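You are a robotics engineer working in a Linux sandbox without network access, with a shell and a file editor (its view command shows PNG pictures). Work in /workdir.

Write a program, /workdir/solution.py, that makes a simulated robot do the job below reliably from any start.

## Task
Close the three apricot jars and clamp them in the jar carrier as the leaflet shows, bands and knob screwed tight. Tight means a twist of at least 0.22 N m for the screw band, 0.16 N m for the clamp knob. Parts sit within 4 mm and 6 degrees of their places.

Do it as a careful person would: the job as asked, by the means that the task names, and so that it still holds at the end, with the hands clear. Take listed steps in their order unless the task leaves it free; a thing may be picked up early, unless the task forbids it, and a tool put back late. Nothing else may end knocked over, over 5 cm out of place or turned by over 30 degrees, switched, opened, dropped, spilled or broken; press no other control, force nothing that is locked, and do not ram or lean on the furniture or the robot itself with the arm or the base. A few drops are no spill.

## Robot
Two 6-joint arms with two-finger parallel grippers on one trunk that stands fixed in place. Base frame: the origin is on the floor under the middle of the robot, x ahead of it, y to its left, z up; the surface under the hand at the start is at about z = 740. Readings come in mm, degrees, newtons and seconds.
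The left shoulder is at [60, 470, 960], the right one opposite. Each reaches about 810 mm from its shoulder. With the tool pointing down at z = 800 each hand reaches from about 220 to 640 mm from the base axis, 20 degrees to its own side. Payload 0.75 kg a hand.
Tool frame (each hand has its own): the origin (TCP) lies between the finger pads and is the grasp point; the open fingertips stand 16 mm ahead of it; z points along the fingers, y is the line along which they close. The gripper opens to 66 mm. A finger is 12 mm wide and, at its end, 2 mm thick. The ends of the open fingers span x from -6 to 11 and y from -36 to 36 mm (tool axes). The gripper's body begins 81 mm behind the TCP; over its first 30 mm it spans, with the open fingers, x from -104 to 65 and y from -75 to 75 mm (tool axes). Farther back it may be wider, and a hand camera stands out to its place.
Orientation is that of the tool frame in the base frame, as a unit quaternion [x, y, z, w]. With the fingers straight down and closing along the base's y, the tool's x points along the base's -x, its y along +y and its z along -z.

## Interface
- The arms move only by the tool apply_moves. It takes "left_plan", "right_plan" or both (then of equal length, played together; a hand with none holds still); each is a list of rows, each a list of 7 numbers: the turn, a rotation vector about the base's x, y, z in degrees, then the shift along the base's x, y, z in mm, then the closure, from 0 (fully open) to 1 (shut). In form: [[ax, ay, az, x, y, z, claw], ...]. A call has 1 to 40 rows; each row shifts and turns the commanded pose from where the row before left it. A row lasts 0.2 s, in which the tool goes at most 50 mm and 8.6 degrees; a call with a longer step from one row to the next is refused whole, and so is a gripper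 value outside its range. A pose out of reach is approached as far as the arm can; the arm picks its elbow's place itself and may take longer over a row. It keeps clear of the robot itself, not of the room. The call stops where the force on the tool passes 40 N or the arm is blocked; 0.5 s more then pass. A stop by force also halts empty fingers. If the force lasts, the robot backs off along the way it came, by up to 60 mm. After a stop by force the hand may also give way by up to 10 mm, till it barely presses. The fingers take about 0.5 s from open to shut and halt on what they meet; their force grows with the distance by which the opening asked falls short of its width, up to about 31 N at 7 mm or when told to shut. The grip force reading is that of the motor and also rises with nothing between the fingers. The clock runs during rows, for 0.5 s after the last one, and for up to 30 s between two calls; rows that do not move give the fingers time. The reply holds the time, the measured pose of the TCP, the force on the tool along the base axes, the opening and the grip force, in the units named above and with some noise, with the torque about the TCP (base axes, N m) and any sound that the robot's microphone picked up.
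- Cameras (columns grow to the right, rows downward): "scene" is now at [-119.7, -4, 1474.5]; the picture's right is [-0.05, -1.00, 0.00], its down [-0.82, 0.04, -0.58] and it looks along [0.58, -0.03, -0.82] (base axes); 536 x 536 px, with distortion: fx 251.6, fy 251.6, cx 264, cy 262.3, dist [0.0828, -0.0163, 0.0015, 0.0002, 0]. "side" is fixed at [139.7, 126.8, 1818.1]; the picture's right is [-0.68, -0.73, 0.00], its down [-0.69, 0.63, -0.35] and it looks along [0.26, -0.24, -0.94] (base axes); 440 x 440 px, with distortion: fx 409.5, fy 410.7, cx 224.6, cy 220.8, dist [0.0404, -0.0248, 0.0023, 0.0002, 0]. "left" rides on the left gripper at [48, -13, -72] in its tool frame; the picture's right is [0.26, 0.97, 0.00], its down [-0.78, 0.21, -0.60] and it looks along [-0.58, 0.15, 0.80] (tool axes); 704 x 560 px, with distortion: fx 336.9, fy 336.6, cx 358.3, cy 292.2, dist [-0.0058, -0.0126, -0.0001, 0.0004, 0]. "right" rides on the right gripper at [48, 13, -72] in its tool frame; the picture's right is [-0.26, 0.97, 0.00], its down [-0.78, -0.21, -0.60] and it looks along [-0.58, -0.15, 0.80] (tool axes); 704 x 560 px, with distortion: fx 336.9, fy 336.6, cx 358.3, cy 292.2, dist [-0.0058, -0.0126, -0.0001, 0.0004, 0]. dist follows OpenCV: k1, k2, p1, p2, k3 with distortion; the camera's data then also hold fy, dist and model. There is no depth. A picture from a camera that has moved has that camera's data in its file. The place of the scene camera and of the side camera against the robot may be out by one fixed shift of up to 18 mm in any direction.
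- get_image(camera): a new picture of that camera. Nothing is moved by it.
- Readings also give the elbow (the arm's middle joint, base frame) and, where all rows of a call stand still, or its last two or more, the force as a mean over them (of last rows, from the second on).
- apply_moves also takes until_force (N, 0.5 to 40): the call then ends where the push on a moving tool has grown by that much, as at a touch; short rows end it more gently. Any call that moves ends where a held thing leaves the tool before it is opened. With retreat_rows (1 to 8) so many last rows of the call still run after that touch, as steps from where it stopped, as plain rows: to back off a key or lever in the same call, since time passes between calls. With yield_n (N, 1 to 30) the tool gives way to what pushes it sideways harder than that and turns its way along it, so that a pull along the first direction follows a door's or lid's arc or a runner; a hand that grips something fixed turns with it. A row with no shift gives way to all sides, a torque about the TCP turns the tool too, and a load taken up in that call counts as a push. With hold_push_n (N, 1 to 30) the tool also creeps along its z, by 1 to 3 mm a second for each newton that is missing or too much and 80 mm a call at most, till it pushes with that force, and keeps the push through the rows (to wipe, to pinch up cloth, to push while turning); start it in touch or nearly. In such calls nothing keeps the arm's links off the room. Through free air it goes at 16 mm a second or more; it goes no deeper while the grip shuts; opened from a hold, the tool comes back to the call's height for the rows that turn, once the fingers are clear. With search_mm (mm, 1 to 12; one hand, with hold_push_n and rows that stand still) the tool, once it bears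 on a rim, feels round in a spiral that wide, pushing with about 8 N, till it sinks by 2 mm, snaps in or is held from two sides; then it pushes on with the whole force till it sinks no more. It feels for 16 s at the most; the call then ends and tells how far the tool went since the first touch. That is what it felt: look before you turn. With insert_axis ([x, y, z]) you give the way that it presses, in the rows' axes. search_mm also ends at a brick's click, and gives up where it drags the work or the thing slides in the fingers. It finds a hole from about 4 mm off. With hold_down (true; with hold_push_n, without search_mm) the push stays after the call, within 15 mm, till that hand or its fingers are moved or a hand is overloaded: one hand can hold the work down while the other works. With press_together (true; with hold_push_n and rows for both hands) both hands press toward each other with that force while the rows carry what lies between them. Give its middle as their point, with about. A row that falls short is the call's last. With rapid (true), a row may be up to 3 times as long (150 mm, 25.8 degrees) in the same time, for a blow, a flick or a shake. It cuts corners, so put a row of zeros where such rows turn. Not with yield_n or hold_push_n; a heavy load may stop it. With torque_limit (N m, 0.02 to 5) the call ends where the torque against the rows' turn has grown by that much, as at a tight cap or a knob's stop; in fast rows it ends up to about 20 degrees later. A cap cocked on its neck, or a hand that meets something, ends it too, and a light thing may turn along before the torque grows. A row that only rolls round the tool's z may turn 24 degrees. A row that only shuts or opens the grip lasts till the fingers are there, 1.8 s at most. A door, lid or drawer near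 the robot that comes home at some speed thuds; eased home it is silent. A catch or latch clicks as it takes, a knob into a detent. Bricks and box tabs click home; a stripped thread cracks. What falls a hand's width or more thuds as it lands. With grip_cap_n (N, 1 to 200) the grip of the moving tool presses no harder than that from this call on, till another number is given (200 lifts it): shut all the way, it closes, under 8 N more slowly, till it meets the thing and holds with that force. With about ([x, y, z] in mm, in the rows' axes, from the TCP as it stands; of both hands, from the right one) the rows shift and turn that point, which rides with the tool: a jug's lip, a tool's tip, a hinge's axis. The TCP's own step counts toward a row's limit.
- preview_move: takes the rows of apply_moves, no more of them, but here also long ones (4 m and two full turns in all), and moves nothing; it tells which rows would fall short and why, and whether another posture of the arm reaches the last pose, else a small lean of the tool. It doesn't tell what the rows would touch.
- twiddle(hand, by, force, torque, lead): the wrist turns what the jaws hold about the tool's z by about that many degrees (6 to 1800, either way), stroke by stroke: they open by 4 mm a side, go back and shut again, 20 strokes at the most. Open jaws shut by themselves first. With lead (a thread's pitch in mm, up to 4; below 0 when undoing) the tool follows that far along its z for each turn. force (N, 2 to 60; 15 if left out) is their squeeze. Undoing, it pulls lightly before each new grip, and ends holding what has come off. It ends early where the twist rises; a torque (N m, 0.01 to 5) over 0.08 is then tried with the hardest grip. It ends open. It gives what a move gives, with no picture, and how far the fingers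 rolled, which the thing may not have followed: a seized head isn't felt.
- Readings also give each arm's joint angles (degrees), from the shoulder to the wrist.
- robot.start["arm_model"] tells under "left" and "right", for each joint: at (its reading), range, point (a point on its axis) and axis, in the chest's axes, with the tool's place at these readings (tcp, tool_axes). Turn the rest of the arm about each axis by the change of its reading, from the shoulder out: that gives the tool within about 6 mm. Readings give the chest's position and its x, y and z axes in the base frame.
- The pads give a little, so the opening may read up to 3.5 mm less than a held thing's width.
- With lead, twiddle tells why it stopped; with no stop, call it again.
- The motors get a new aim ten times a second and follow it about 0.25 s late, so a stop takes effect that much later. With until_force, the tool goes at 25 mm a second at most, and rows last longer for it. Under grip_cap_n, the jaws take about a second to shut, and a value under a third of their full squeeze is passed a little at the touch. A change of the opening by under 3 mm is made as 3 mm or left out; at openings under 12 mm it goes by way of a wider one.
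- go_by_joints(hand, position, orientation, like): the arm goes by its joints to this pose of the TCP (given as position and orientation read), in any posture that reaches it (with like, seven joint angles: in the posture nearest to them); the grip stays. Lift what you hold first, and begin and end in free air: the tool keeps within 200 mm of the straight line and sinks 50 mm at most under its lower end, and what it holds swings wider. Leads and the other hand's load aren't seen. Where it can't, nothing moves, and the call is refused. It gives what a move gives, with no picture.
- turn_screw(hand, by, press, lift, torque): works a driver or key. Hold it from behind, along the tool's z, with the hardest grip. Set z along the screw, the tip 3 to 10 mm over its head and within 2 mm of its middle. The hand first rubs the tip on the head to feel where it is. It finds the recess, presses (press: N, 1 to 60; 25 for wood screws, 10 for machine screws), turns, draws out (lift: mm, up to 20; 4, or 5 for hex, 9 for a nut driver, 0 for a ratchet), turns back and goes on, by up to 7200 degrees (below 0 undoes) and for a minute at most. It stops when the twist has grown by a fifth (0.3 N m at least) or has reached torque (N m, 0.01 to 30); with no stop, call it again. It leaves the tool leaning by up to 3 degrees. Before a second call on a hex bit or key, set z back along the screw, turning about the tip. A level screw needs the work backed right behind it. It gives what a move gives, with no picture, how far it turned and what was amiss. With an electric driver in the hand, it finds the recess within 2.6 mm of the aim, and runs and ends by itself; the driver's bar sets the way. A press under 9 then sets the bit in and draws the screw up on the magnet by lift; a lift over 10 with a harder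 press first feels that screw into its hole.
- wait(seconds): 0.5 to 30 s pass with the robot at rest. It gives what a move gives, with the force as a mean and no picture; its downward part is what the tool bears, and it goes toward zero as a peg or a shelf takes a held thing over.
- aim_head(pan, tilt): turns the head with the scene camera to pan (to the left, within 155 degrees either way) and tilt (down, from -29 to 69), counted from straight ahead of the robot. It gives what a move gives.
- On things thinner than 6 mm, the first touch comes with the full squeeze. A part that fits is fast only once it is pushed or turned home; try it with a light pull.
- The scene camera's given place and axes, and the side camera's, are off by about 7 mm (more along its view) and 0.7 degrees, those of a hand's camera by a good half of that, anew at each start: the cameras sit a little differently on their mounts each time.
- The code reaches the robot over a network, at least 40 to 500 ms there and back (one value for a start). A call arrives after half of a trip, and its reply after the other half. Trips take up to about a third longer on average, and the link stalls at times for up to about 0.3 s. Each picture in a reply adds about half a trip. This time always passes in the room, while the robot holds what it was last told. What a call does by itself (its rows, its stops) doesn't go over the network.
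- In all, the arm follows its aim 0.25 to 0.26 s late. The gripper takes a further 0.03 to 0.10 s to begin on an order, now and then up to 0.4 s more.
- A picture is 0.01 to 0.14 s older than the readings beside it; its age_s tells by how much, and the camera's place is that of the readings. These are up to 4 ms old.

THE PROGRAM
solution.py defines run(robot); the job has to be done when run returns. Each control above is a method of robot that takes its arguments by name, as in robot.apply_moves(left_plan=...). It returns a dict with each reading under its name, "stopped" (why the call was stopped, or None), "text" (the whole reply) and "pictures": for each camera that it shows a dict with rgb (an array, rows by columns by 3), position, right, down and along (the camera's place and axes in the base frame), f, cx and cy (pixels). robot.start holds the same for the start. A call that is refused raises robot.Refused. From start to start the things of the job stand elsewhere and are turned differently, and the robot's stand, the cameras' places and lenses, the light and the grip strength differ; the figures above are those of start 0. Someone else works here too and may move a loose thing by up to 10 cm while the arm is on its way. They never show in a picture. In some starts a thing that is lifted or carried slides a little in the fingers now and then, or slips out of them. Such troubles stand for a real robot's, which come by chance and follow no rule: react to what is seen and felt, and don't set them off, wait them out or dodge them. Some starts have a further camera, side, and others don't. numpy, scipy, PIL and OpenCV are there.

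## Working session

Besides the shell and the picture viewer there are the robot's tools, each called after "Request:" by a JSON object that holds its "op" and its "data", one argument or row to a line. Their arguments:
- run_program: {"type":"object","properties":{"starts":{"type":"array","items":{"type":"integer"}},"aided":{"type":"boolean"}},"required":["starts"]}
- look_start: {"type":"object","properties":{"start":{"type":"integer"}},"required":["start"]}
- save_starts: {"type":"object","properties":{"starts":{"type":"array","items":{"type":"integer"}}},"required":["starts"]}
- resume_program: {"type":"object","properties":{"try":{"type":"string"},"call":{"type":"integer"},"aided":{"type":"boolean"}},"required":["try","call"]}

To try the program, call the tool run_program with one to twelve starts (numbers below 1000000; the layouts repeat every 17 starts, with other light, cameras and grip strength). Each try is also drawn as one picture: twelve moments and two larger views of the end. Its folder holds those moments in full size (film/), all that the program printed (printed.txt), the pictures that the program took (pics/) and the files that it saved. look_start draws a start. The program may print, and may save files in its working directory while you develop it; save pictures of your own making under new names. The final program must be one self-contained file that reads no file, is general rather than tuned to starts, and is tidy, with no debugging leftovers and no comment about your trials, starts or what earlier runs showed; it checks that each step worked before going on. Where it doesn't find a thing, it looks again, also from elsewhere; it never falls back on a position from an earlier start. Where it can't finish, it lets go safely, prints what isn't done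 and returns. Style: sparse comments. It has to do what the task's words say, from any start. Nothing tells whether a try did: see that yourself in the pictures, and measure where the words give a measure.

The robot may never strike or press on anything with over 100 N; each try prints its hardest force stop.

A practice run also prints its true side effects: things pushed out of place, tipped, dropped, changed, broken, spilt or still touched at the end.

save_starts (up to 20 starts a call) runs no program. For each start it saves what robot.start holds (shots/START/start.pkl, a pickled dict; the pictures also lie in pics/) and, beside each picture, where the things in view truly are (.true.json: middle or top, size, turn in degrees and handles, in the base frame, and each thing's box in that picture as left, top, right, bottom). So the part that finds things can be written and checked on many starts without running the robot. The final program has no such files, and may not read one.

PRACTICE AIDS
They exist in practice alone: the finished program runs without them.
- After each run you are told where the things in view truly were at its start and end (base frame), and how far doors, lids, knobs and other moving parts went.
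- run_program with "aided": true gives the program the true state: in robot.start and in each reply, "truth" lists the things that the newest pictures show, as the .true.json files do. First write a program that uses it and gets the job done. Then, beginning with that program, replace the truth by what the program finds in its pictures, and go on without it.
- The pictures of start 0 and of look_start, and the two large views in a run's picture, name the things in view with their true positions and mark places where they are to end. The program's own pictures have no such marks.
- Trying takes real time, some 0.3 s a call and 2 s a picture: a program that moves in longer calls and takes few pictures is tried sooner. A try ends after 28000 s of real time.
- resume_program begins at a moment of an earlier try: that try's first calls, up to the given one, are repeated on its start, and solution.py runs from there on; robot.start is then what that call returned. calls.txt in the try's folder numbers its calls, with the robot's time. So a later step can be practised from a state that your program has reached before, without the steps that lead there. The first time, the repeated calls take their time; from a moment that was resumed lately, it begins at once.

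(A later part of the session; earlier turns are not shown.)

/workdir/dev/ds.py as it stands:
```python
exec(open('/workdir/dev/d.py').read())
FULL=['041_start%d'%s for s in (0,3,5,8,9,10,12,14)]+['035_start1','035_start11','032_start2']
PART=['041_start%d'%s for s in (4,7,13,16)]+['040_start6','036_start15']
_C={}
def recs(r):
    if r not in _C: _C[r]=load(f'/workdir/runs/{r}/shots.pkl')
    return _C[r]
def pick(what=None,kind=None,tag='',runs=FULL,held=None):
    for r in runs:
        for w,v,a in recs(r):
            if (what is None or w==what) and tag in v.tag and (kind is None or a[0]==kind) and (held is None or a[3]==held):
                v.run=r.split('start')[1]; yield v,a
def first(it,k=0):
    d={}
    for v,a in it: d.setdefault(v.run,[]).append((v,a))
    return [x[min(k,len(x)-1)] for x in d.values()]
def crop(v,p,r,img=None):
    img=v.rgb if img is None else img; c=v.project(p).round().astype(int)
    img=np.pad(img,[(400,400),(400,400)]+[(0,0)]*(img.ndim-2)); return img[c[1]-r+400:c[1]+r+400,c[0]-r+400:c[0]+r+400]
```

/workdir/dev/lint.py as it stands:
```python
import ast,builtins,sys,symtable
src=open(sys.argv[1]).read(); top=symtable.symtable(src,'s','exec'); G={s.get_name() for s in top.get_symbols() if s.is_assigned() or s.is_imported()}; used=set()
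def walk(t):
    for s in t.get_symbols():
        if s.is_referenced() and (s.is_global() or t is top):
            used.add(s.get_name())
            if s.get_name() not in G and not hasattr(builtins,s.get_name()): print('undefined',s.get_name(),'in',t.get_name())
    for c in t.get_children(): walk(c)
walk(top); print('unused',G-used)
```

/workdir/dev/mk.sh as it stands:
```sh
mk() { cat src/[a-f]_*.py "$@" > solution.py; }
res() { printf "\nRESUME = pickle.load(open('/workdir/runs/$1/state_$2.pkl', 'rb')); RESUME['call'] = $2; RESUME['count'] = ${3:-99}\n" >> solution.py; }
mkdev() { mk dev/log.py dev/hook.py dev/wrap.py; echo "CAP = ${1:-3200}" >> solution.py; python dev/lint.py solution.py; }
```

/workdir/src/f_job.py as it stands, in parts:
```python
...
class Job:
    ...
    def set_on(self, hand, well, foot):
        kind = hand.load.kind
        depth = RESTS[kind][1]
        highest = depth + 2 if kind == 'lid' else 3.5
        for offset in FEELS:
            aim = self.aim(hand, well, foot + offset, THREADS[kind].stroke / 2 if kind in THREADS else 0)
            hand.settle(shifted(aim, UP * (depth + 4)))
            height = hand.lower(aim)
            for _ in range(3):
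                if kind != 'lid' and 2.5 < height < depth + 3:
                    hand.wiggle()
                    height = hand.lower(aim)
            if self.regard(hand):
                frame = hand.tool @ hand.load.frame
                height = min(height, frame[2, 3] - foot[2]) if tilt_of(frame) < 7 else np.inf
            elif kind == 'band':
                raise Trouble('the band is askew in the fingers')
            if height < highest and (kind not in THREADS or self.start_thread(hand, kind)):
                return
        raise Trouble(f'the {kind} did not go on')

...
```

```bash
cd /workdir; sed -i 's/hand.settle(shifted(aim, UP \* (depth + 4)))/hand.settle(shifted(aim, UP * (depth + 5)), height=2.5)/' src/f_job.py; grep -n "depth + 5" src/f_job.py; . dev/mk.sh; mk; python dev/lint.py solution.py; wc -l solution.py; grep -n "open(\|pickle\|truth" solution.py
```

```text
338:            hand.settle(shifted(aim, UP * (depth + 5)), height=2.5)
unused {'_', 'run'}
1600 solution.py
```

Request:
{"op": "run_program", "data": {
  "starts": [102,103,104,105,106,107,108,109,110,111,112,113]
}}

```text
start 102: the program ran to its end; ended at 1987 s after 1002 calls; force stops 0; side effects: none; picture: runs/061_start102/film.png
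truly, at the start (base frame, mm): jar carrier middle [488.0, -92.0, 806.0], turned -84.0 degrees; apricot jar middle [564.0, -260.0, 785.0], turned -97.0 degrees; sealing lid middle [640.0, -57.0, 746.0], turned -25.0 degrees; apricot jar middle [448.0, 80.0, 785.0], turned -76.0 degrees; sealing lid middle [265.0, -424.0, 746.0], turned -162.0 degrees; apricot jar middle [380.0, 371.0, 785.0], turned 120.0 degrees; sealing lid middle [738.0, -308.0, 746.0], turned 24.0 degrees; clamp star middle [528.0, 243.0, 748.0], turned 94.0 degrees; screw band middle [475.0, -589.0, 750.0], turned -55.0 degrees; screw band middle [331.0, -330.0, 750.0], turned 1.0 degrees; screw band middle [544.0, -344.0, 750.0], turned -71.0 degrees; clamp knob middle [454.0, -345.0, 754.0], turned -42.0 degrees
truly, at the end (base frame, mm): jar carrier middle [307.0, 2.0, 806.0], turned -90.0 degrees; apricot jar middle [281.0, 47.0, 793.0], turned -6.0 degrees; sealing lid middle [280.0, -41.0, 838.0], turned -6.0 degrees; apricot jar middle [280.0, -41.0, 793.0], turned -158.0 degrees; sealing lid middle [358.0, 3.0, 838.0], turned -177.0 degrees; apricot jar middle [358.0, 3.0, 793.0], turned 132.0 degrees; sealing lid middle [280.0, 46.0, 838.0], turned 126.0 degrees; clamp star middle [299.0, 17.0, 856.0], turned 29.0 degrees; screw band middle [281.0, 47.0, 838.0], turned -53.0 degrees; screw band middle [358.0, 3.0, 838.0], turned -162.0 degrees; screw band middle [280.0, -41.0, 838.0], turned -159.0 degrees; clamp knob middle [307.0, 2.0, 879.0], turned -30.0 degrees
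The jars are closed and clamped.

start 103: the program ran to its end; ended at 1885 s after 1072 calls; force stops 0; side effects: none; picture: runs/061_start103/film.png
truly, at the start (base frame, mm): jar carrier middle [381.0, 81.0, 806.0], turned 179.0 degrees; apricot jar middle [601.0, 226.0, 785.0], turned 12.0 degrees; sealing lid middle [315.0, -170.0, 746.0], turned -38.0 degrees; apricot jar middle [589.0, 130.0, 785.0], turned 116.0 degrees; sealing lid middle [436.0, -132.0, 746.0], turned 67.0 degrees; apricot jar middle [313.0, 347.0, 785.0], turned -158.0 degrees; sealing lid middle [455.0, -387.0, 746.0], turned -39.0 degrees; clamp star middle [546.0, 546.0, 748.0], turned -45.0 degrees; screw band middle [564.0, 42.0, 750.0], turned 89.0 degrees; screw band middle [582.0, -99.0, 750.0], turned 81.0 degrees; screw band middle [555.0, -250.0, 750.0], turned 28.0 degrees; clamp knob middle [689.0, 196.0, 754.0], turned 178.0 degrees
truly, at the end (base frame, mm): jar carrier middle [306.0, -1.0, 806.0], turned 149.0 degrees; apricot jar middle [280.0, 45.0, 793.0], turned -26.0 degrees; sealing lid middle [357.0, -1.0, 838.0], turned -95.0 degrees; apricot jar middle [279.0, -45.0, 793.0], turned 11.0 degrees; sealing lid middle [280.0, -44.0, 838.0], turned 70.0 degrees; apricot jar middle [357.0, -2.0, 793.0], turned -142.0 degrees; sealing lid middle [280.0, 44.0, 838.0], turned 66.0 degrees; clamp star middle [321.0, -2.0, 856.0], turned -91.0 degrees; screw band middle [279.0, -45.0, 838.0], turned -138.0 degrees; screw band middle [280.0, 45.0, 838.0], turned 35.0 degrees; screw band middle [357.0, -2.0, 838.0], turned -129.0 degrees; clamp knob middle [306.0, -1.0, 879.0], turned 131.0 degrees
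The jars are closed and clamped.

start 104: the program ran to its end; ended at 1815 s after 1049 calls; force stops 0; side effects: none; picture: runs/061_start104/film.png
truly, at the start (base frame, mm): jar carrier middle [322.0, -8.0, 806.0], turned -107.0 degrees; apricot jar middle [558.0, 253.0, 785.0], turned -51.0 degrees; sealing lid middle [456.0, -439.0, 746.0], turned 53.0 degrees; apricot jar middle [416.0, 312.0, 785.0], turned -140.0 degrees; sealing lid middle [655.0, -175.0, 746.0], turned -157.0 degrees; apricot jar middle [520.0, 368.0, 785.0], turned -161.0 degrees; sealing lid middle [302.0, -317.0, 746.0], turned -44.0 degrees; clamp star middle [592.0, 21.0, 748.0], turned 115.0 degrees; screw band middle [539.0, -178.0, 750.0], turned 121.0 degrees; screw band middle [724.0, -322.0, 750.0], turned 127.0 degrees; screw band middle [457.0, -276.0, 750.0], turned -89.0 degrees; clamp knob middle [661.0, -418.0, 754.0], turned -81.0 degrees
truly, at the end (base frame, mm): jar carrier middle [302.0, 0.0, 806.0], turned -90.0 degrees; apricot jar middle [276.0, -44.0, 793.0], turned -152.0 degrees; sealing lid middle [276.0, 46.0, 838.0], turned 164.0 degrees; apricot jar middle [354.0, -2.0, 793.0], turned -124.0 degrees; sealing lid middle [276.0, -44.0, 838.0], turned -130.0 degrees; apricot jar middle [276.0, 46.0, 793.0], turned 147.0 degrees; sealing lid middle [354.0, -1.0, 838.0], turned -82.0 degrees; clamp star middle [295.0, 13.0, 856.0], turned 28.0 degrees; screw band middle [276.0, 46.0, 838.0], turned 81.0 degrees; screw band middle [276.0, -44.0, 838.0], turned 42.0 degrees; screw band middle [354.0, -2.0, 838.0], turned 108.0 degrees; clamp knob middle [302.0, 0.0, 879.0], turned -14.0 degrees
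setting on lid 1: the lid is not where it was
The jars are closed and clamped.

start 105: the program ran to its end; ended at 2327 s after 1205 calls; force stops 0; side effects: none; picture: runs/061_start105/film.png
truly, at the start (base frame, mm): jar carrier middle [569.0, -83.0, 806.0], turned -79.0 degrees; apricot jar middle [475.0, 392.0, 785.0], turned -178.0 degrees; sealing lid middle [412.0, -369.0, 746.0], turned -148.0 degrees; apricot jar middle [459.0, 229.0, 785.0], turned -84.0 degrees; sealing lid middle [311.0, -141.0, 746.0], turned 60.0 degrees; apricot jar middle [295.0, -38.0, 785.0], turned -41.0 degrees; sealing lid middle [569.0, -285.0, 746.0], turned 6.0 degrees; clamp star middle [610.0, 176.0, 748.0], turned -86.0 degrees; screw band middle [683.0, -356.0, 750.0], turned 54.0 degrees; screw band middle [398.0, -5.0, 750.0], turned 162.0 degrees; screw band middle [595.0, -430.0, 750.0], turned -95.0 degrees; clamp knob middle [561.0, -224.0, 754.0], turned 177.0 degrees
truly, at the end (base frame, mm): jar carrier middle [305.0, -2.0, 806.0], turned -90.0 degrees; apricot jar middle [357.0, -2.0, 793.0], turned -174.0 degrees; sealing lid middle [358.0, -3.0, 838.0], turned -173.0 degrees; apricot jar middle [278.0, 43.0, 793.0], turned -117.0 degrees; sealing lid middle [278.0, 43.0, 838.0], turned 101.0 degrees; apricot jar middle [279.0, -46.0, 793.0], turned -41.0 degrees; sealing lid middle [279.0, -45.0, 838.0], turned 48.0 degrees; clamp star middle [321.0, -1.0, 856.0], turned -89.0 degrees; screw band middle [279.0, -46.0, 838.0], turned -27.0 degrees; screw band middle [278.0, 43.0, 838.0], turned 45.0 degrees; screw band middle [357.0, -2.0, 838.0], turned 126.0 degrees; clamp knob middle [305.0, -2.0, 879.0], turned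 176.0 degrees
setting up the carrier: the band is not where it was
setting on jar 2: the right hand does not get to its place
The jars are closed and clamped.

start 106: the program ran to its end; ended at 1828 s after 1099 calls; force stops 0; side effects: none; picture: runs/061_start106/film.png
truly, at the start (base frame, mm): jar carrier middle [517.0, -49.0, 806.0], turned -90.0 degrees; apricot jar middle [354.0, 79.0, 785.0], turned 174.0 degrees; sealing lid middle [539.0, -216.0, 746.0], turned -152.0 degrees; apricot jar middle [397.0, 437.0, 785.0], turned -177.0 degrees; sealing lid middle [266.0, -298.0, 746.0], turned -37.0 degrees; apricot jar middle [389.0, 290.0, 785.0], turned 22.0 degrees; sealing lid middle [628.0, -343.0, 746.0], turned 10.0 degrees; clamp star middle [602.0, 182.0, 748.0], turned -118.0 degrees; screw band middle [363.0, -265.0, 750.0], turned 88.0 degrees; screw band middle [334.0, -4.0, 750.0], turned -178.0 degrees; screw band middle [443.0, -279.0, 750.0], turned -67.0 degrees; clamp knob middle [552.0, -417.0, 754.0], turned -14.0 degrees
truly, at the end (base frame, mm): jar carrier middle [306.0, 1.0, 806.0], turned -90.0 degrees; apricot jar middle [280.0, -43.0, 793.0], turned 90.0 degrees; sealing lid middle [279.0, 47.0, 838.0], turned -3.0 degrees; apricot jar middle [357.0, 2.0, 793.0], turned -178.0 degrees; sealing lid middle [357.0, 2.0, 838.0], turned -88.0 degrees; apricot jar middle [279.0, 47.0, 793.0], turned -20.0 degrees; sealing lid middle [280.0, -43.0, 838.0], turned 47.0 degrees; clamp star middle [602.0, 182.0, 748.0], turned -118.0 degrees; screw band middle [216.0, 78.0, 750.0], turned -3.0 degrees; screw band middle [357.0, 2.0, 838.0], turned -12.0 degrees; screw band middle [280.0, -43.0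, 843.0], turned -93.0 degrees; clamp knob middle [552.0, -417.0, 754.0], turned -14.0 degrees
setting up the carrier: the left arm was stopped in row 6 (left hand): the held thing left the tool
tightening band 2: the fingers missed the band
tightening band 2: the band is not in its place
tightening band 2: the band is not in its place
tightening band 2: the band is not in its place
tightening band 2: the band is not in its place
tightening band 2: the band is not in its place
Not done: tightening band 2, tightening band 3, setting on the star, setting on the knob, tightening the knob

start 107: the program ran to its end; ended at 2287 s after 1095 calls; force stops 0; side effects: none; picture: runs/061_start107/film.png
truly, at the start (base frame, mm): jar carrier middle [577.0, 112.0, 806.0], turned 66.0 degrees; apricot jar middle [337.0, 467.0, 785.0], turned -132.0 degrees; sealing lid middle [450.0, -72.0, 746.0], turned -22.0 degrees; apricot jar middle [367.0, 336.0, 785.0], turned 13.0 degrees; sealing lid middle [393.0, 185.0, 746.0], turned 74.0 degrees; apricot jar middle [283.0, 122.0, 785.0], turned 30.0 degrees; sealing lid middle [515.0, -342.0, 746.0], turned -110.0 degrees; clamp star middle [607.0, 500.0, 748.0], turned -122.0 degrees; screw band middle [608.0, -271.0, 750.0], turned 3.0 degrees; screw band middle [437.0, -222.0, 750.0], turned 125.0 degrees; screw band middle [287.0, -252.0, 750.0], turned -164.0 degrees; clamp knob middle [608.0, -58.0, 754.0], turned -127.0 degrees
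truly, at the end (base frame, mm): jar carrier middle [308.0, -5.0, 806.0], turned 35.0 degrees; apricot jar middle [360.0, -1.0, 793.0], turned -136.0 degrees; sealing lid middle [286.0, -51.0, 838.0], turned 28.0 degrees; apricot jar middle [279.0, 38.0, 793.0], turned -22.0 degrees; sealing lid middle [360.0, -2.0, 838.0], turned 110.0 degrees; apricot jar middle [285.0, -52.0, 793.0], turned -36.0 degrees; sealing lid middle [279.0, 38.0, 838.0], turned -1.0 degrees; clamp star middle [301.0, -19.0, 856.0], turned 155.0 degrees; screw band middle [285.0, -52.0, 838.0], turned -74.0 degrees; screw band middle [279.0, 38.0, 838.0], turned 89.0 degrees; screw band middle [360.0, -1.0, 838.0], turned 19.0 degrees; clamp knob middle [308.0, -5.0, 879.0], turned -147.0 degrees
setting on lid 2: the right arm was stopped in row 7 (right hand): the held thing left the tool
The jars are closed and clamped.

start 108: the program ran to its end; ended at 1937 s after 1004 calls; force stops 0; side effects: none; picture: runs/061_start108/film.png
truly, at the start (base frame, mm): jar carrier middle [561.0, 22.0, 806.0], turned 5.0 degrees; apricot jar middle [366.0, -20.0, 785.0], turned 44.0 degrees; sealing lid middle [458.0, -175.0, 746.0], turned -53.0 degrees; apricot jar middle [322.0, 296.0, 785.0], turned -109.0 degrees; sealing lid middle [601.0, -405.0, 746.0], turned 178.0 degrees; apricot jar middle [323.0, 117.0, 785.0], turned 144.0 degrees; sealing lid middle [500.0, -384.0, 746.0], turned -14.0 degrees; clamp star middle [563.0, 255.0, 748.0], turned 174.0 degrees; screw band middle [455.0, -299.0, 750.0], turned 158.0 degrees; screw band middle [574.0, -334.0, 750.0], turned -1.0 degrees; screw band middle [697.0, -123.0, 750.0], turned -162.0 degrees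; clamp knob middle [548.0, -189.0, 754.0], turned 81.0 degrees
truly, at the end (base frame, mm): jar carrier middle [302.0, 0.0, 806.0], turned 30.0 degrees; apricot jar middle [353.0, 0.0, 793.0], turned -15.0 degrees; sealing lid middle [277.0, 44.0, 838.0], turned 24.0 degrees; apricot jar middle [277.0, 44.0, 793.0], turned -143.0 degrees; sealing lid middle [278.0, -44.0, 838.0], turned -103.0 degrees; apricot jar middle [277.0, -44.0, 793.0], turned 68.0 degrees; sealing lid middle [354.0, 0.0, 838.0], turned -30.0 degrees; clamp star middle [295.0, -15.0, 856.0], turned 151.0 degrees; screw band middle [353.0, 0.0, 838.0], turned -3.0 degrees; screw band middle [277.0, 44.0, 838.0], turned -29.0 degrees; screw band middle [277.0, -44.0, 838.0], turned 91.0 degrees; clamp knob middle [302.0, 0.0, 879.0], turned 108.0 degrees
The jars are closed and clamped.

start 109: the program ran to its end; ended at 2049 s after 1126 calls; force stops 0; side effects: none; picture: runs/061_start109/film.png
truly, at the start (base frame, mm): jar carrier middle [373.0, 73.0, 806.0], turned -170.0 degrees; apricot jar middle [584.0, -99.0, 785.0], turned 145.0 degrees; sealing lid middle [364.0, -316.0, 746.0], turned -46.0 degrees; apricot jar middle [520.0, 427.0, 785.0], turned -141.0 degrees; sealing lid middle [505.0, -258.0, 746.0], turned 54.0 degrees; apricot jar middle [401.0, 225.0, 785.0], turned 77.0 degrees; sealing lid middle [523.0, -477.0, 746.0], turned -85.0 degrees; clamp star middle [650.0, 139.0, 748.0], turned -177.0 degrees; screw band middle [389.0, -96.0, 750.0], turned 171.0 degrees; screw band middle [636.0, -243.0, 750.0], turned 153.0 degrees; screw band middle [529.0, -386.0, 750.0], turned 160.0 degrees; clamp knob middle [315.0, -166.0,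 754.0], turned 117.0 degrees
truly, at the end (base frame, mm): jar carrier middle [309.0, -1.0, 806.0], turned 149.0 degrees; apricot jar middle [282.0, -45.0, 793.0], turned 150.0 degrees; sealing lid middle [362.0, -2.0, 839.0], turned -86.0 degrees; apricot jar middle [284.0, 43.0, 793.0], turned 160.0 degrees; sealing lid middle [282.0, -45.0, 844.0], turned 16.0 degrees; apricot jar middle [360.0, -2.0, 793.0], turned 108.0 degrees; sealing lid middle [285.0, 44.0, 838.0], turned 30.0 degrees; clamp star middle [301.0, -14.0, 858.0], turned 150.0 degrees; screw band middle [284.0, 43.0, 838.0], turned 112.0 degrees; screw band middle [282.0, -45.0, 838.0], turned 46.0 degrees; screw band middle [361.0, -2.0, 838.0], turned 16.0 degrees; clamp knob middle [309.0, -1.0, 880.0], turned 119.0 degrees
setting on lid 1: the right arm was stopped in row 9 (right hand): the held thing left the tool
setting on lid 3: the right arm was stopped in row 12 (right hand): the held thing left the tool
The jars are closed and clamped.

start 110: the program ran to its end; ended at 1904 s after 1098 calls; force stops 0; side effects: none; picture: runs/061_start110/film.png
truly, at the start (base frame, mm): jar carrier middle [593.0, 33.0, 806.0], turned -142.0 degrees; apricot jar middle [314.0, 398.0, 785.0], turned -154.0 degrees; sealing lid middle [428.0, -4.0, 746.0], turned 1.0 degrees; apricot jar middle [489.0, 201.0, 785.0], turned -90.0 degrees; sealing lid middle [414.0, 86.0, 746.0], turned 103.0 degrees; apricot jar middle [422.0, 407.0, 785.0], turned 135.0 degrees; sealing lid middle [400.0, -127.0, 746.0], turned 38.0 degrees; clamp star middle [641.0, 268.0, 748.0], turned -180.0 degrees; screw band middle [611.0, -371.0, 750.0], turned 139.0 degrees; screw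 band middle [503.0, -281.0, 750.0], turned 162.0 degrees; screw band middle [587.0, -274.0, 750.0], turned -175.0 degrees; clamp knob middle [415.0, -269.0, 754.0], turned -139.0 degrees
truly, at the end (base frame, mm): jar carrier middle [303.0, 2.0, 806.0], turned 150.0 degrees; apricot jar middle [354.0, 2.0, 793.0], turned -141.0 degrees; sealing lid middle [354.0, 3.0, 838.0], turned -51.0 degrees; apricot jar middle [277.0, -42.0, 793.0], turned 172.0 degrees; sealing lid middle [277.0, 46.0, 838.0], turned 86.0 degrees; apricot jar middle [278.0, 46.0, 793.0], turned 82.0 degrees; sealing lid middle [276.0, -42.0, 838.0], turned 45.0 degrees; clamp star middle [294.0, -12.0, 856.0], turned 150.0 degrees; screw band middle [278.0, 46.0, 838.0], turned 118.0 degrees; screw band middle [354.0, 2.0, 838.0], turned 9.0 degrees; screw band middle [277.0, -42.0, 838.0], turned 93.0 degrees; clamp knob middle [303.0, 2.0, 879.0], turned -118.0 degrees
The jars are closed and clamped.

start 111: the program ran to its end; ended at 2412 s after 1081 calls; force stops 0; side effects: none; picture: runs/061_start111/film.png
truly, at the start (base frame, mm): jar carrier middle [411.0, -68.0, 806.0], turned -27.0 degrees; apricot jar middle [353.0, 124.0, 785.0], turned -165.0 degrees; sealing lid middle [350.0, -298.0, 746.0], turned 171.0 degrees; apricot jar middle [479.0, 254.0, 785.0], turned -126.0 degrees; sealing lid middle [607.0, -121.0, 746.0], turned -73.0 degrees; apricot jar middle [636.0, 367.0, 785.0], turned -74.0 degrees; sealing lid middle [693.0, -230.0, 746.0], turned -155.0 degrees; clamp star middle [662.0, 127.0, 748.0], turned 89.0 degrees; screw band middle [623.0, -334.0, 750.0], turned -109.0 degrees; screw band middle [515.0, -360.0, 750.0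], turned -29.0 degrees; screw band middle [626.0, -455.0, 750.0], turned 89.0 degrees; clamp knob middle [506.0, -228.0, 754.0], turned -112.0 degrees
truly, at the end (base frame, mm): jar carrier middle [302.0, 4.0, 806.0], turned 30.0 degrees; apricot jar middle [354.0, 3.0, 793.0], turned -123.0 degrees; sealing lid middle [354.0, 3.0, 838.0], turned 131.0 degrees; apricot jar middle [275.0, 49.0, 793.0], turned -164.0 degrees; sealing lid middle [275.0, 48.0, 838.0], turned 9.0 degrees; apricot jar middle [276.0, -42.0, 793.0], turned 170.0 degrees; sealing lid middle [275.0, -41.0, 838.0], turned -122.0 degrees; clamp star middle [293.0, 18.0, 856.0], turned 30.0 degrees; screw band middle [276.0, -42.0, 838.0], turned 164.0 degrees; screw band middle [354.0, 3.0, 838.0], turned -169.0 degrees; screw band middle [275.0, 49.0, 838.0], turned 75.0 degrees; clamp knob middle [302.0, 4.0, 879.0], turned -65.0 degrees
The jars are closed and clamped.

start 112: the program ran to its end; ended at 2086 s after 1135 calls; force stops 0; side effects: none; picture: runs/061_start112/film.png
truly, at the start (base frame, mm): jar carrier middle [477.0, -185.0, 806.0], turned 27.0 degrees; apricot jar middle [433.0, 23.0, 785.0], turned 83.0 degrees; sealing lid middle [284.0, -346.0, 746.0], turned -36.0 degrees; apricot jar middle [493.0, 243.0, 785.0], turned 31.0 degrees; sealing lid middle [605.0, -565.0, 746.0], turned -82.0 degrees; apricot jar middle [398.0, 130.0, 785.0], turned 137.0 degrees; sealing lid middle [701.0, -182.0, 746.0], turned 22.0 degrees; clamp star middle [569.0, 77.0, 748.0], turned -89.0 degrees; screw band middle [559.0, -421.0, 750.0], turned -8.0 degrees; screw band middle [296.0, -480.0, 750.0], turned -124.0 degrees; screw band middle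 [679.0, -380.0, 750.0], turned 179.0 degrees; clamp knob middle [726.0, -285.0, 754.0], turned 99.0 degrees
truly, at the end (base frame, mm): jar carrier middle [301.0, -3.0, 806.0], turned 30.0 degrees; apricot jar middle [353.0, -4.0, 793.0], turned 40.0 degrees; sealing lid middle [352.0, -4.0, 838.0], turned -66.0 degrees; apricot jar middle [275.0, -49.0, 793.0], turned -66.0 degrees; sealing lid middle [274.0, 42.0, 838.0], turned 37.0 degrees; apricot jar middle [275.0, 43.0, 793.0], turned 118.0 degrees; sealing lid middle [276.0, -49.0, 838.0], turned 49.0 degrees; clamp star middle [318.0, -4.0, 856.0], turned -89.0 degrees; screw band middle [275.0, 43.0, 838.0], turned -27.0 degrees; screw band middle [353.0, -4.0, 838.0], turned 107.0 degrees; screw band middle [275.0, -49.0, 838.0], turned 95.0 degrees; clamp knob middle [301.0, -3.0, 879.0], turned 149.0 degrees
setting up the carrier: the jar is not where it was
The jars are closed and clamped.

start 113: the program ran to its end; ended at 1896 s after 1064 calls; force stops 0; side effects: none; picture: runs/061_start113/film.png
truly, at the start (base frame, mm): jar carrier middle [370.0, -37.0, 806.0], turned -1.0 degrees; apricot jar middle [310.0, 117.0, 785.0], turned -105.0 degrees; sealing lid middle [572.0, -172.0, 746.0], turned 144.0 degrees; apricot jar middle [450.0, 306.0, 785.0], turned 177.0 degrees; sealing lid middle [454.0, -594.0, 746.0], turned -112.0 degrees; apricot jar middle [656.0, -72.0, 785.0], turned 136.0 degrees; sealing lid middle [651.0, -184.0, 746.0], turned 66.0 degrees; clamp star middle [579.0, 114.0, 748.0], turned -152.0 degrees; screw band middle [497.0, -261.0, 750.0], turned 29.0 degrees; screw band middle [599.0, -347.0, 750.0], turned -89.0 degrees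; screw band middle [670.0, -268.0, 750.0], turned -15.0 degrees; clamp knob middle [486.0, -493.0, 754.0], turned -31.0 degrees
truly, at the end (base frame, mm): jar carrier middle [302.0, -3.0, 806.0], turned 29.0 degrees; apricot jar middle [354.0, -5.0, 793.0], turned -55.0 degrees; sealing lid middle [278.0, 43.0, 838.0], turned -137.0 degrees; apricot jar middle [278.0, 42.0, 793.0], turned 127.0 degrees; sealing lid middle [354.0, -5.0, 838.0], turned -100.0 degrees; apricot jar middle [275.0, -48.0, 793.0], turned 151.0 degrees; sealing lid middle [275.0, -48.0, 838.0], turned 110.0 degrees; clamp star middle [294.0, -17.0, 856.0], turned 149.0 degrees; screw band middle [354.0, -5.0, 838.0], turned -127.0 degrees; screw band middle [278.0, 42.0, 838.0], turned -122.0 degrees; screw band middle [275.0, -48.0, 838.0], turned -110.0 degrees; clamp knob middle [302.0, -3.0, 879.0], turned 8.0 degrees
The jars are closed and clamped.
```

View /workdir/runs/061_start109/film.png

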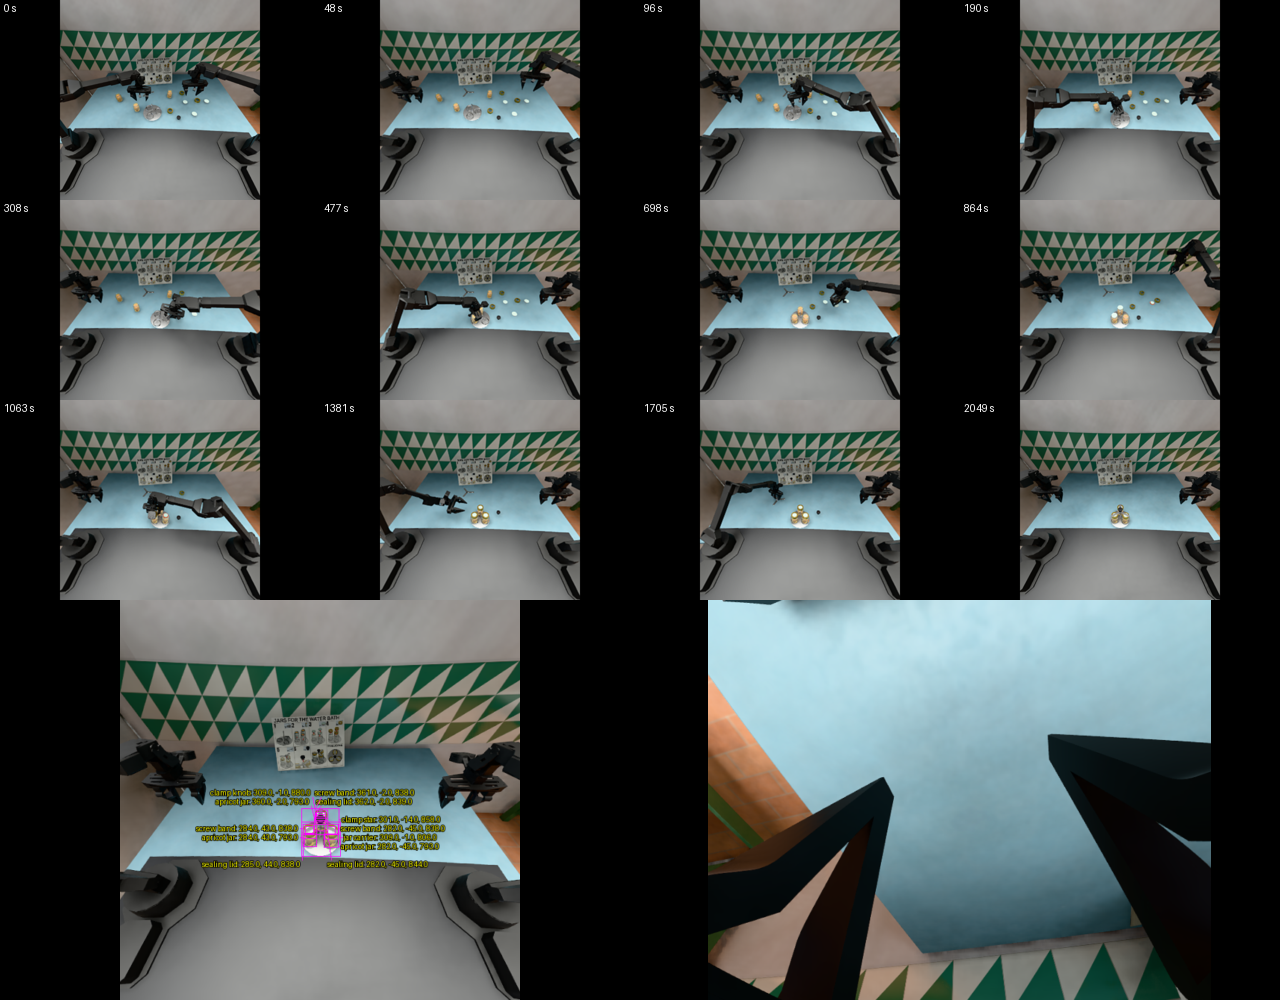

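```bash
cd /workdir; ls runs/061_start109 runs/061_start106; ls runs/061_start109/pics | wc -l; cat runs/061_start109/printed.txt; head -5 runs/061_start109/calls.txt; cat dev/x30.py; grep -n "left the tool" runs/061_start109/calls.txt | cut -c1-300
```

```text
runs/061_start106:
calls.txt
film
film.png
pics
printed.txt
solution.py

runs/061_start109:
calls.txt
film
film.png
pics
printed.txt
solution.py
470
setting on lid 1: the right arm was stopped in row 9 (right hand): the held thing left the tool
setting on lid 3: the right arm was stopped in row 12 (right hand): the held thing left the tool
The jars are closed and clamped.
1 1.1 s apply_moves
2 2.5 s apply_moves
3 4.2 s go_by_joints
4 5.3 s apply_moves
5 6.8 s apply_moves
exec(open('/workdir/dev/ds.py').read())
def views(r):
    d={}
    for w,v,a in recs(r): d.setdefault(v.n,v)
    return d
if __name__=='__main__':
    ims=[];L=[]
    for spec in sys.argv[3:]:
        r,ns=spec.split(':'); D=views(r)
        for n in ns.split(','): ims.append(D[int(n)].rgb); L.append(r[-2:]+' '+n+' '+D[int(n)].tag[-28:])
    sheet(ims,int(sys.argv[1]),float(sys.argv[2]),labels=L)
```

```bash
cd /workdir; ls runs/061_start109/pics | grep png | tr '\n' ' ' | cut -c1-3500; echo; sed -n 1,60p dev/ds.py; cat dev/log.py dev/hook.py dev/wrap.py | head -150
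```

```text
000_left.png 000_right.png 000_scene.png 000_side.png 011_left.png 013_left.png 016_left.png 018_left.png 021_left.png 023_left.png 026_left.png 031_right.png 033_right.png 036_right.png 038_right.png 041_right.png 043_right.png 046_right.png 050_left.png 052_left.png 055_left.png 057_left.png 060_left.png 062_left.png 064_left.png 069_right.png 071_right.png 074_right.png 076_right.png 078_right.png 081_right.png 083_right.png 087_right.png 090_right.png 096_right.png 098_right.png 1000_left.png 1002_left.png 100_right.png 1013_left.png 1016_left.png 1018_left.png 1036_left.png 1038_left.png 1040_left.png 1042_left.png 1062_left.png 1068_left.png 1072_right.png 1075_right.png 1077_right.png 1082_right.png 1084_right.png 1086_right.png 1088_right.png 1098_right.png 1107_right.png 1111_left.png 1123_right.png 115_left.png 117_left.png 1192_right.png 149_left.png 151_left.png 154_left.png 156_left.png 158_left.png 160_left.png 163_left.png 167_right.png 169_right.png 171_right.png 174_right.png 176_right.png 178_right.png 180_right.png 184_left.png 186_left.png 188_left.png 190_left.png 192_left.png 195_left.png 197_left.png 200_right.png 202_right.png 205_right.png 207_right.png 209_right.png 211_right.png 213_right.png 217_right.png 219_right.png 239_right.png 243_left.png 246_left.png 248_left.png 255_left.png 257_left.png 259_left.png 261_left.png 284_left.png 290_left.png 294_left.png 297_left.png 299_left.png 306_left.png 309_left.png 311_left.png 313_left.png 323_left.png 330_left.png 334_right.png 336_right.png 341_right.png 344_right.png 346_right.png 362_right.png 365_right.png 367_right.png 373_right.png 375_right.png 377_right.png 380_right.png 394_right.png 401_right.png 404_right.png 407_right.png 409_right.png 423_left.png 425_left.png 427_left.png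 429_left.png 431_left.png 433_left.png 435_left.png 439_right.png 441_right.png 443_right.png 445_right.png 448_right.png 450_right.png 452_right.png 455_right.png 458_right.png 460_right.png 466_right.png 468_right.png 470_right.png 472_right.png 489_right.png 496_right.png 499_right.png 502_right.png 504_right.png 511_right.png 514_right.png 516_right.png 518_right.png 525_right.png 531_right.png 534_right.png 537_right.png 539_right.png 554_left.png 556_left.png 558_left.png 560_left.png 562_left.png 564_left.png 566_left.png 570_right.png 572_right.png 575_right.png 577_right.png 579_right.png 581_right.png 583_right.png 586_right.png 589_right.png 591_right.png 596_right.png 599_right.png 601_right.png 603_right.png 611_right.png 617_right.png 620_right.png 623_right.png 625_right.png 632_right.png 634_right.png 636_right.png 638_right.png 657_right.png 665_right.png 668_right.png 671_right.png 673_right.png 682_right.png 684_right.png 686_right.png 688_right.png 702_right.png 709_right.png 712_right.png 714_right.png 722_right.png 724_right.png 726_right.png 739_right.png 742_right.png 744_right.png 749_right.png 751_right.png 753_right.png 755_right.png 767_right.png 774_right.png 777_right.png 779_right.png 787_right.png 789_right.png 791_right.png 805_left.png 815_right.png 862_right.png 866_left.png 878_right.png 921_right.png 924_right.png 936_left.png 987_left.png 990_left.png 992_left.png 998_left.png 

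exec(open('/workdir/dev/d.py').read())
FULL=['041_start%d'%s for s in (0,3,5,8,9,10,12,14)]+['035_start1','035_start11','032_start2']
PART=['041_start%d'%s for s in (4,7,13,16)]+['040_start6','036_start15']
_C={}
def recs(r):
    if r not in _C: _C[r]=load(f'/workdir/runs/{r}/shots.pkl')
    return _C[r]
def pick(what=None,kind=None,tag='',runs=FULL,held=None):
    for r in runs:
        for w,v,a in recs(r):
            if (what is None or w==what) and tag in v.tag and (kind is None or a[0]==kind) and (held is None or a[3]==held):
                v.run=r.split('start')[1]; yield v,a
def first(it,k=0):
    d={}
    for v,a in it: d.setdefault(v.run,[]).append((v,a))
    return [x[min(k,len(x)-1)] for x in d.values()]
def crop(v,p,r,img=None):
    img=v.rgb if img is None else img; c=v.project(p).round().astype(int)
    img=np.pad(img,[(400,400),(400,400)]+[(0,0)]*(img.ndim-2)); return img[c[1]-r+400:c[1]+r+400,c[0]-r+400:c[0]+r+400]


import pickle, traceback, sys, time
np.set_printoptions(precision=1, suppress=True, linewidth=200)
OUT = open('out.txt', 'w'); SH = open('shots.pkl', 'wb'); G = {'n': 0, 'c': 0}
def log(*a):
    _print('%.0f #%d' % (G['link'].state['time_s'], G['n']), *a, file=OUT, flush=True)
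_print = print
def print(*a): _print(*a); log('TROUBLE' if ':' in a[0] else 'DONE', *a)
def mark(job, name):
    log(name, 'call', G['c'])
    pickle.dump(dict(name=name, things=[tuple(t) for t in job.things], carrier=job.carrier, fitted=job.fitted, start=G['start'],
        hands={s: (h.arm.error, h.claw, h.command, h.sag, h.parked) for s, h in job.hands.items()}), open('state_%d.pkl' % G['c'], 'wb'))
_call = Link.call
def _counted(self, name, **a):
    if self.state['time_s'] > globals().get('CAP', 2500) and 'RESUME' not in globals(): raise RuntimeError('time cap')
    G['c'] += 1
    try: r = _call(self, name, **a)
    except Trouble as t: log('refused', str(t)[:120]); raise
    if 'out of reach' in r['text'] and not r['stopped']: log('short', '/'.join(f.name for f in traceback.extract_stack()[-6:-2]), r['text'].split('out of reach')[1][:110].split('\n')[0])
    if 'thud' in r['text'] or 'crack' in r['text']: log('SOUND', [l for l in r['text'].split('\n') if 'thud' in l or 'crack' in l][0][:120])
    f = max(np.linalg.norm(r[s + '_contact_force']) for s in HANDS)
    if f > 30 or r['stopped'] and 'torque' not in r['stopped']: log('force', round(f), '/'.join(f.name for f in traceback.extract_stack()[-6:-2]), (r['stopped'] or '')[:90])
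    return r
Link.call = _counted
_settle = Hand.settle
def _logged(self, goal, *a):
    c = G['c']; _settle(self, goal, *a)
    if G['c'] - c >= 12: log('unsettled', self.side[0], traceback.extract_stack()[-2].name, self.miss(goal), 'sag', self.sag)
Hand.settle = _logged
def as_things(truth):
    out = []
    for t in truth or []:
        k = t['name'].split()[-1]
        if k not in SHAPES: continue
        p = np.array(t['centre'], float) - UP * SHAPES[k].height / 2; y = t['yaw'] + 90
        if k == 'star': p = p - 16.1 * heading(y)
        out.append(Thing(k, upright(p, y)))
    return out
_li = Link.__init__
def _init(self, robot):
    _li(self, robot); G['link'] = self
    if 'RESUME' in globals(): self.state = RESUME['start']
    G['start'] = {k: v for k, v in self.state.items() if k != 'pictures'}
    G['start']['pictures'] = {c: {k: v for k, v in p.items() if k != 'rgb'} for c, p in self.state['pictures'].items()}
_ji = Job.__init__; _steps = Job.steps
def _jinit(self, robot):
    _ji(self, robot); G['job'] = self
    if 'RESUME' in globals():
        self.link.state = robot.start; r = RESUME; G['c'] = r['call']
        self.things = [Thing(*t) for t in r['things']]; self.carrier = r['carrier']; self.fitted = r['fitted']; self.calibrated = True; self.let_go, self.take_stock, lg, ts = (lambda: setattr(self, 'let_go', lg)), (lambda: setattr(self, 'take_stock', ts)), self.let_go, self.take_stock
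        for s, h in self.hands.items(): h.arm.error, h.claw, h.command, h.sag, h.parked = r['hands'][s]
def _rest(self):
    S = list(_steps(self))
    S = [(n, (lambda *a, n=n, f=f: (mark(self, n), f(*a))), a) for n, f, a in S]
    return S[[s[0] for s in S].index(RESUME['name']):][:RESUME.get('count', 99)] if 'RESUME' in globals() else S[:globals().get('STEPS', 99)]
_seated, _stroke, _send, _st = Job.is_seated, Job.stroke, Hand.send, Job.start_thread
def _is_seated(self, frame, kind, well, over=0):
    r = _seated(self, frame, kind, well, over); log('sits' if traceback.extract_stack()[-2].name == 'fit' else 'sits2', kind, None if frame is None else difference(frame, self.seat(kind, well)), '' if r else 'BAD'); return r
def _stroke2(self, hand, thread, running):
    G['tw'] = []; base = np.median(running); d, t = _stroke(self, hand, thread, running); log('stroke', round(d), *[round(x - base, 2) for x in G.pop('tw')]); return d, t
def _send2(self, *a, **k):
    z = self.tool[2, 3]
    try: _send(self, *a, **k)
    finally:
        if 'tw' in G: G['tw'].append(self.twist)
    if 'start_thread' in [f.name for f in traceback.extract_stack()[-3:-1]]: log('pull', round(self.tool[2, 3], 1), self.reading('contact_force')[2])
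Job.is_seated, Job.stroke, Hand.send = _is_seated, _stroke2, _send2
Job.__init__ = _jinit; Job.steps = _rest
Link.__init__ = _init
def _look(self, camera):
    r = self.robot.get_image(camera=camera); v = View(r['pictures'][camera]); v.truth = r.get('truth'); G['n'] += 1; G['c'] += 1; v.n = G['n']
    v.tag = '/'.join(f.name for f in traceback.extract_stack()[-5:-2] if f.name not in ('run', '_run', '<module>'))
    return v
Link.look = _look
def record(view, what, *args):
    d = {k: x for k, x in view.__dict__.items() if k in ('read', 'pose', 'tool', 'lens', 'dist', 'side', 'width', 'angles', 'truth', 'n', 'tag')}
    if not hasattr(view, 'saved'): d['png'] = cv2.imencode('.jpg', view.rgb[..., ::-1], [cv2.IMWRITE_JPEG_QUALITY, 97, cv2.IMWRITE_JPEG_SAMPLING_FACTOR, cv2.IMWRITE_JPEG_SAMPLING_FACTOR_444])[1]; view.saved = True
    pickle.dump((what, d, [[tuple(t) for t in a] if isinstance(a, list) else tuple(a) if isinstance(a, Thing) else a for a in args]), SH); SH.flush()
_cal = calibrate
def calibrate(arms, s):
    r = _cal(arms, s); log('cal', [len(g) for g in s], r[:2, 3], round(yaw_of(r), 1)); G['err'] = [a.error for a in arms.values()]; return r
_run = run
def run(robot):
    try: _run(robot)
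    except Exception: log('CAP' if 'time cap' in traceback.format_exc() else traceback.format_exc()[-900:])
    import resource; log('end', 'cpu %.0f' % time.process_time(), 'MB', resource.getrusage(0).ru_maxrss // 1000)
_fe, _sh, _sp0 = fit_edges, share, spot
def fit_edges(view, *a, **k):
    f, s = _fe(view, *a, **k); view.scores = (s, 0); view.best = max(s, getattr(view, 'best', 0)); view.top = sorted(getattr(view, 'top', []) + [s] * (a[2] == (4, 2, 0, 2)))[::-1][:3]; return f, s
def share(view, layer, *a, **k):
    c = _sh(view, layer, *a, **k)
    if layer != 'table': view.scores = (view.scores[0], c)
    return c
_spot, _measure, _mc, _fc = spot, measure, measure_carrier, find_carrier
def _fmt(things): return ' '.join('%s(%d,%d)' % (t.kind[0], *t.frame[:2, 3]) for t in things)
def spot(views, known):
    for v in views: record(v, 'spot', known)
    r = _spot(views, known)
    if len(views) > 1: log('stock', _fmt(r))
    return r
def measure(view, kind, guess, spread):
    record(view, 'measure', kind, guess, spread, False); f = _measure(view, kind, guess, spread)
    d = None if f is None else difference(f, guess)
    if f is None: log('NONE', kind, view.tag, np.array(view.scores) * 100)
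    else: log('m', kind, view.tag.replace('/find_in_carrier', ''), d, np.array([view.best, view.scores[1]]) * 100)
    return f
def measure_carrier(view, guess, fitted, load=None):
    record(view, 'carrier', guess, fitted, load); f = _mc(view, guess, fitted, load)
    if f is None: log('NONE carrier', view.tag, view.scores[0])
    else: log('c', view.tag, difference(f, guess), round(view.scores[0] * 100))
    return f
def find_carrier(views, fitted, yaw):
    try: f = _fc(views, fitted, yaw)
    except Trouble:
        for v in views: record(v, 'find')
        raise
    log('found', f[:2, 3], round(yaw_of(f)), np.array([v.top for v in views if getattr(v, 'top', 0)]) * 100); return f
_ml = measure_load
def measure_load(view, load):
    g = view.tool @ load.frame; record(view, 'measure', load.kind, g, (3, 3, 3), True); r = _ml(view, load)
    if r is None: log('NONE', load.kind, view.tag, np.array(view.scores) * 100, 'w', view.width)
    else: log('m', load.kind, view.tag.replace('/regard', '').replace('/check_grip', ''), difference(view.tool @ r.frame, g), np.array([view.best, 1]) * 100)
    return r
```

```bash
cd /workdir; cat > dev/x40.py <<'E'
import sys, cv2, numpy as np, glob
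# usage: cols scale crop(x0,y0,x1,y1) RUN:call,call ...
cols, scale = int(sys.argv[1]), float(sys.argv[2]); x0,y0,x1,y1 = map(int, sys.argv[3].split(','))
ims=[]
for spec in sys.argv[4:]:
    r, ns = spec.split(':')
    for n in ns.split(','):
        f = glob.glob(f'/workdir/runs/{r}/pics/{int(n):03d}_*.png')[0]
        im = cv2.resize(cv2.imread(f)[y0:y1, x0:x1], None, fx=scale, fy=scale, interpolation=cv2.INTER_AREA if scale<1 else cv2.INTER_CUBIC)
        cv2.putText(im, f.split('/')[-1][:-4], (4,16), 0, .55, (0,0,255), 2); ims.append(im)
while len(ims)%cols: ims.append(ims[0]*0)
cv2.imwrite('/workdir/tmp/m.png', np.vstack([np.hstack(ims[i:i+cols]) for i in range(0,len(ims),cols)]))
E
python dev/x40.py 4 0.55 0,0,704,560 061_start109:407,409,458,460,466,472,489,504,537,539,589,591,596,603,611,617
```

```text
(no output)
```

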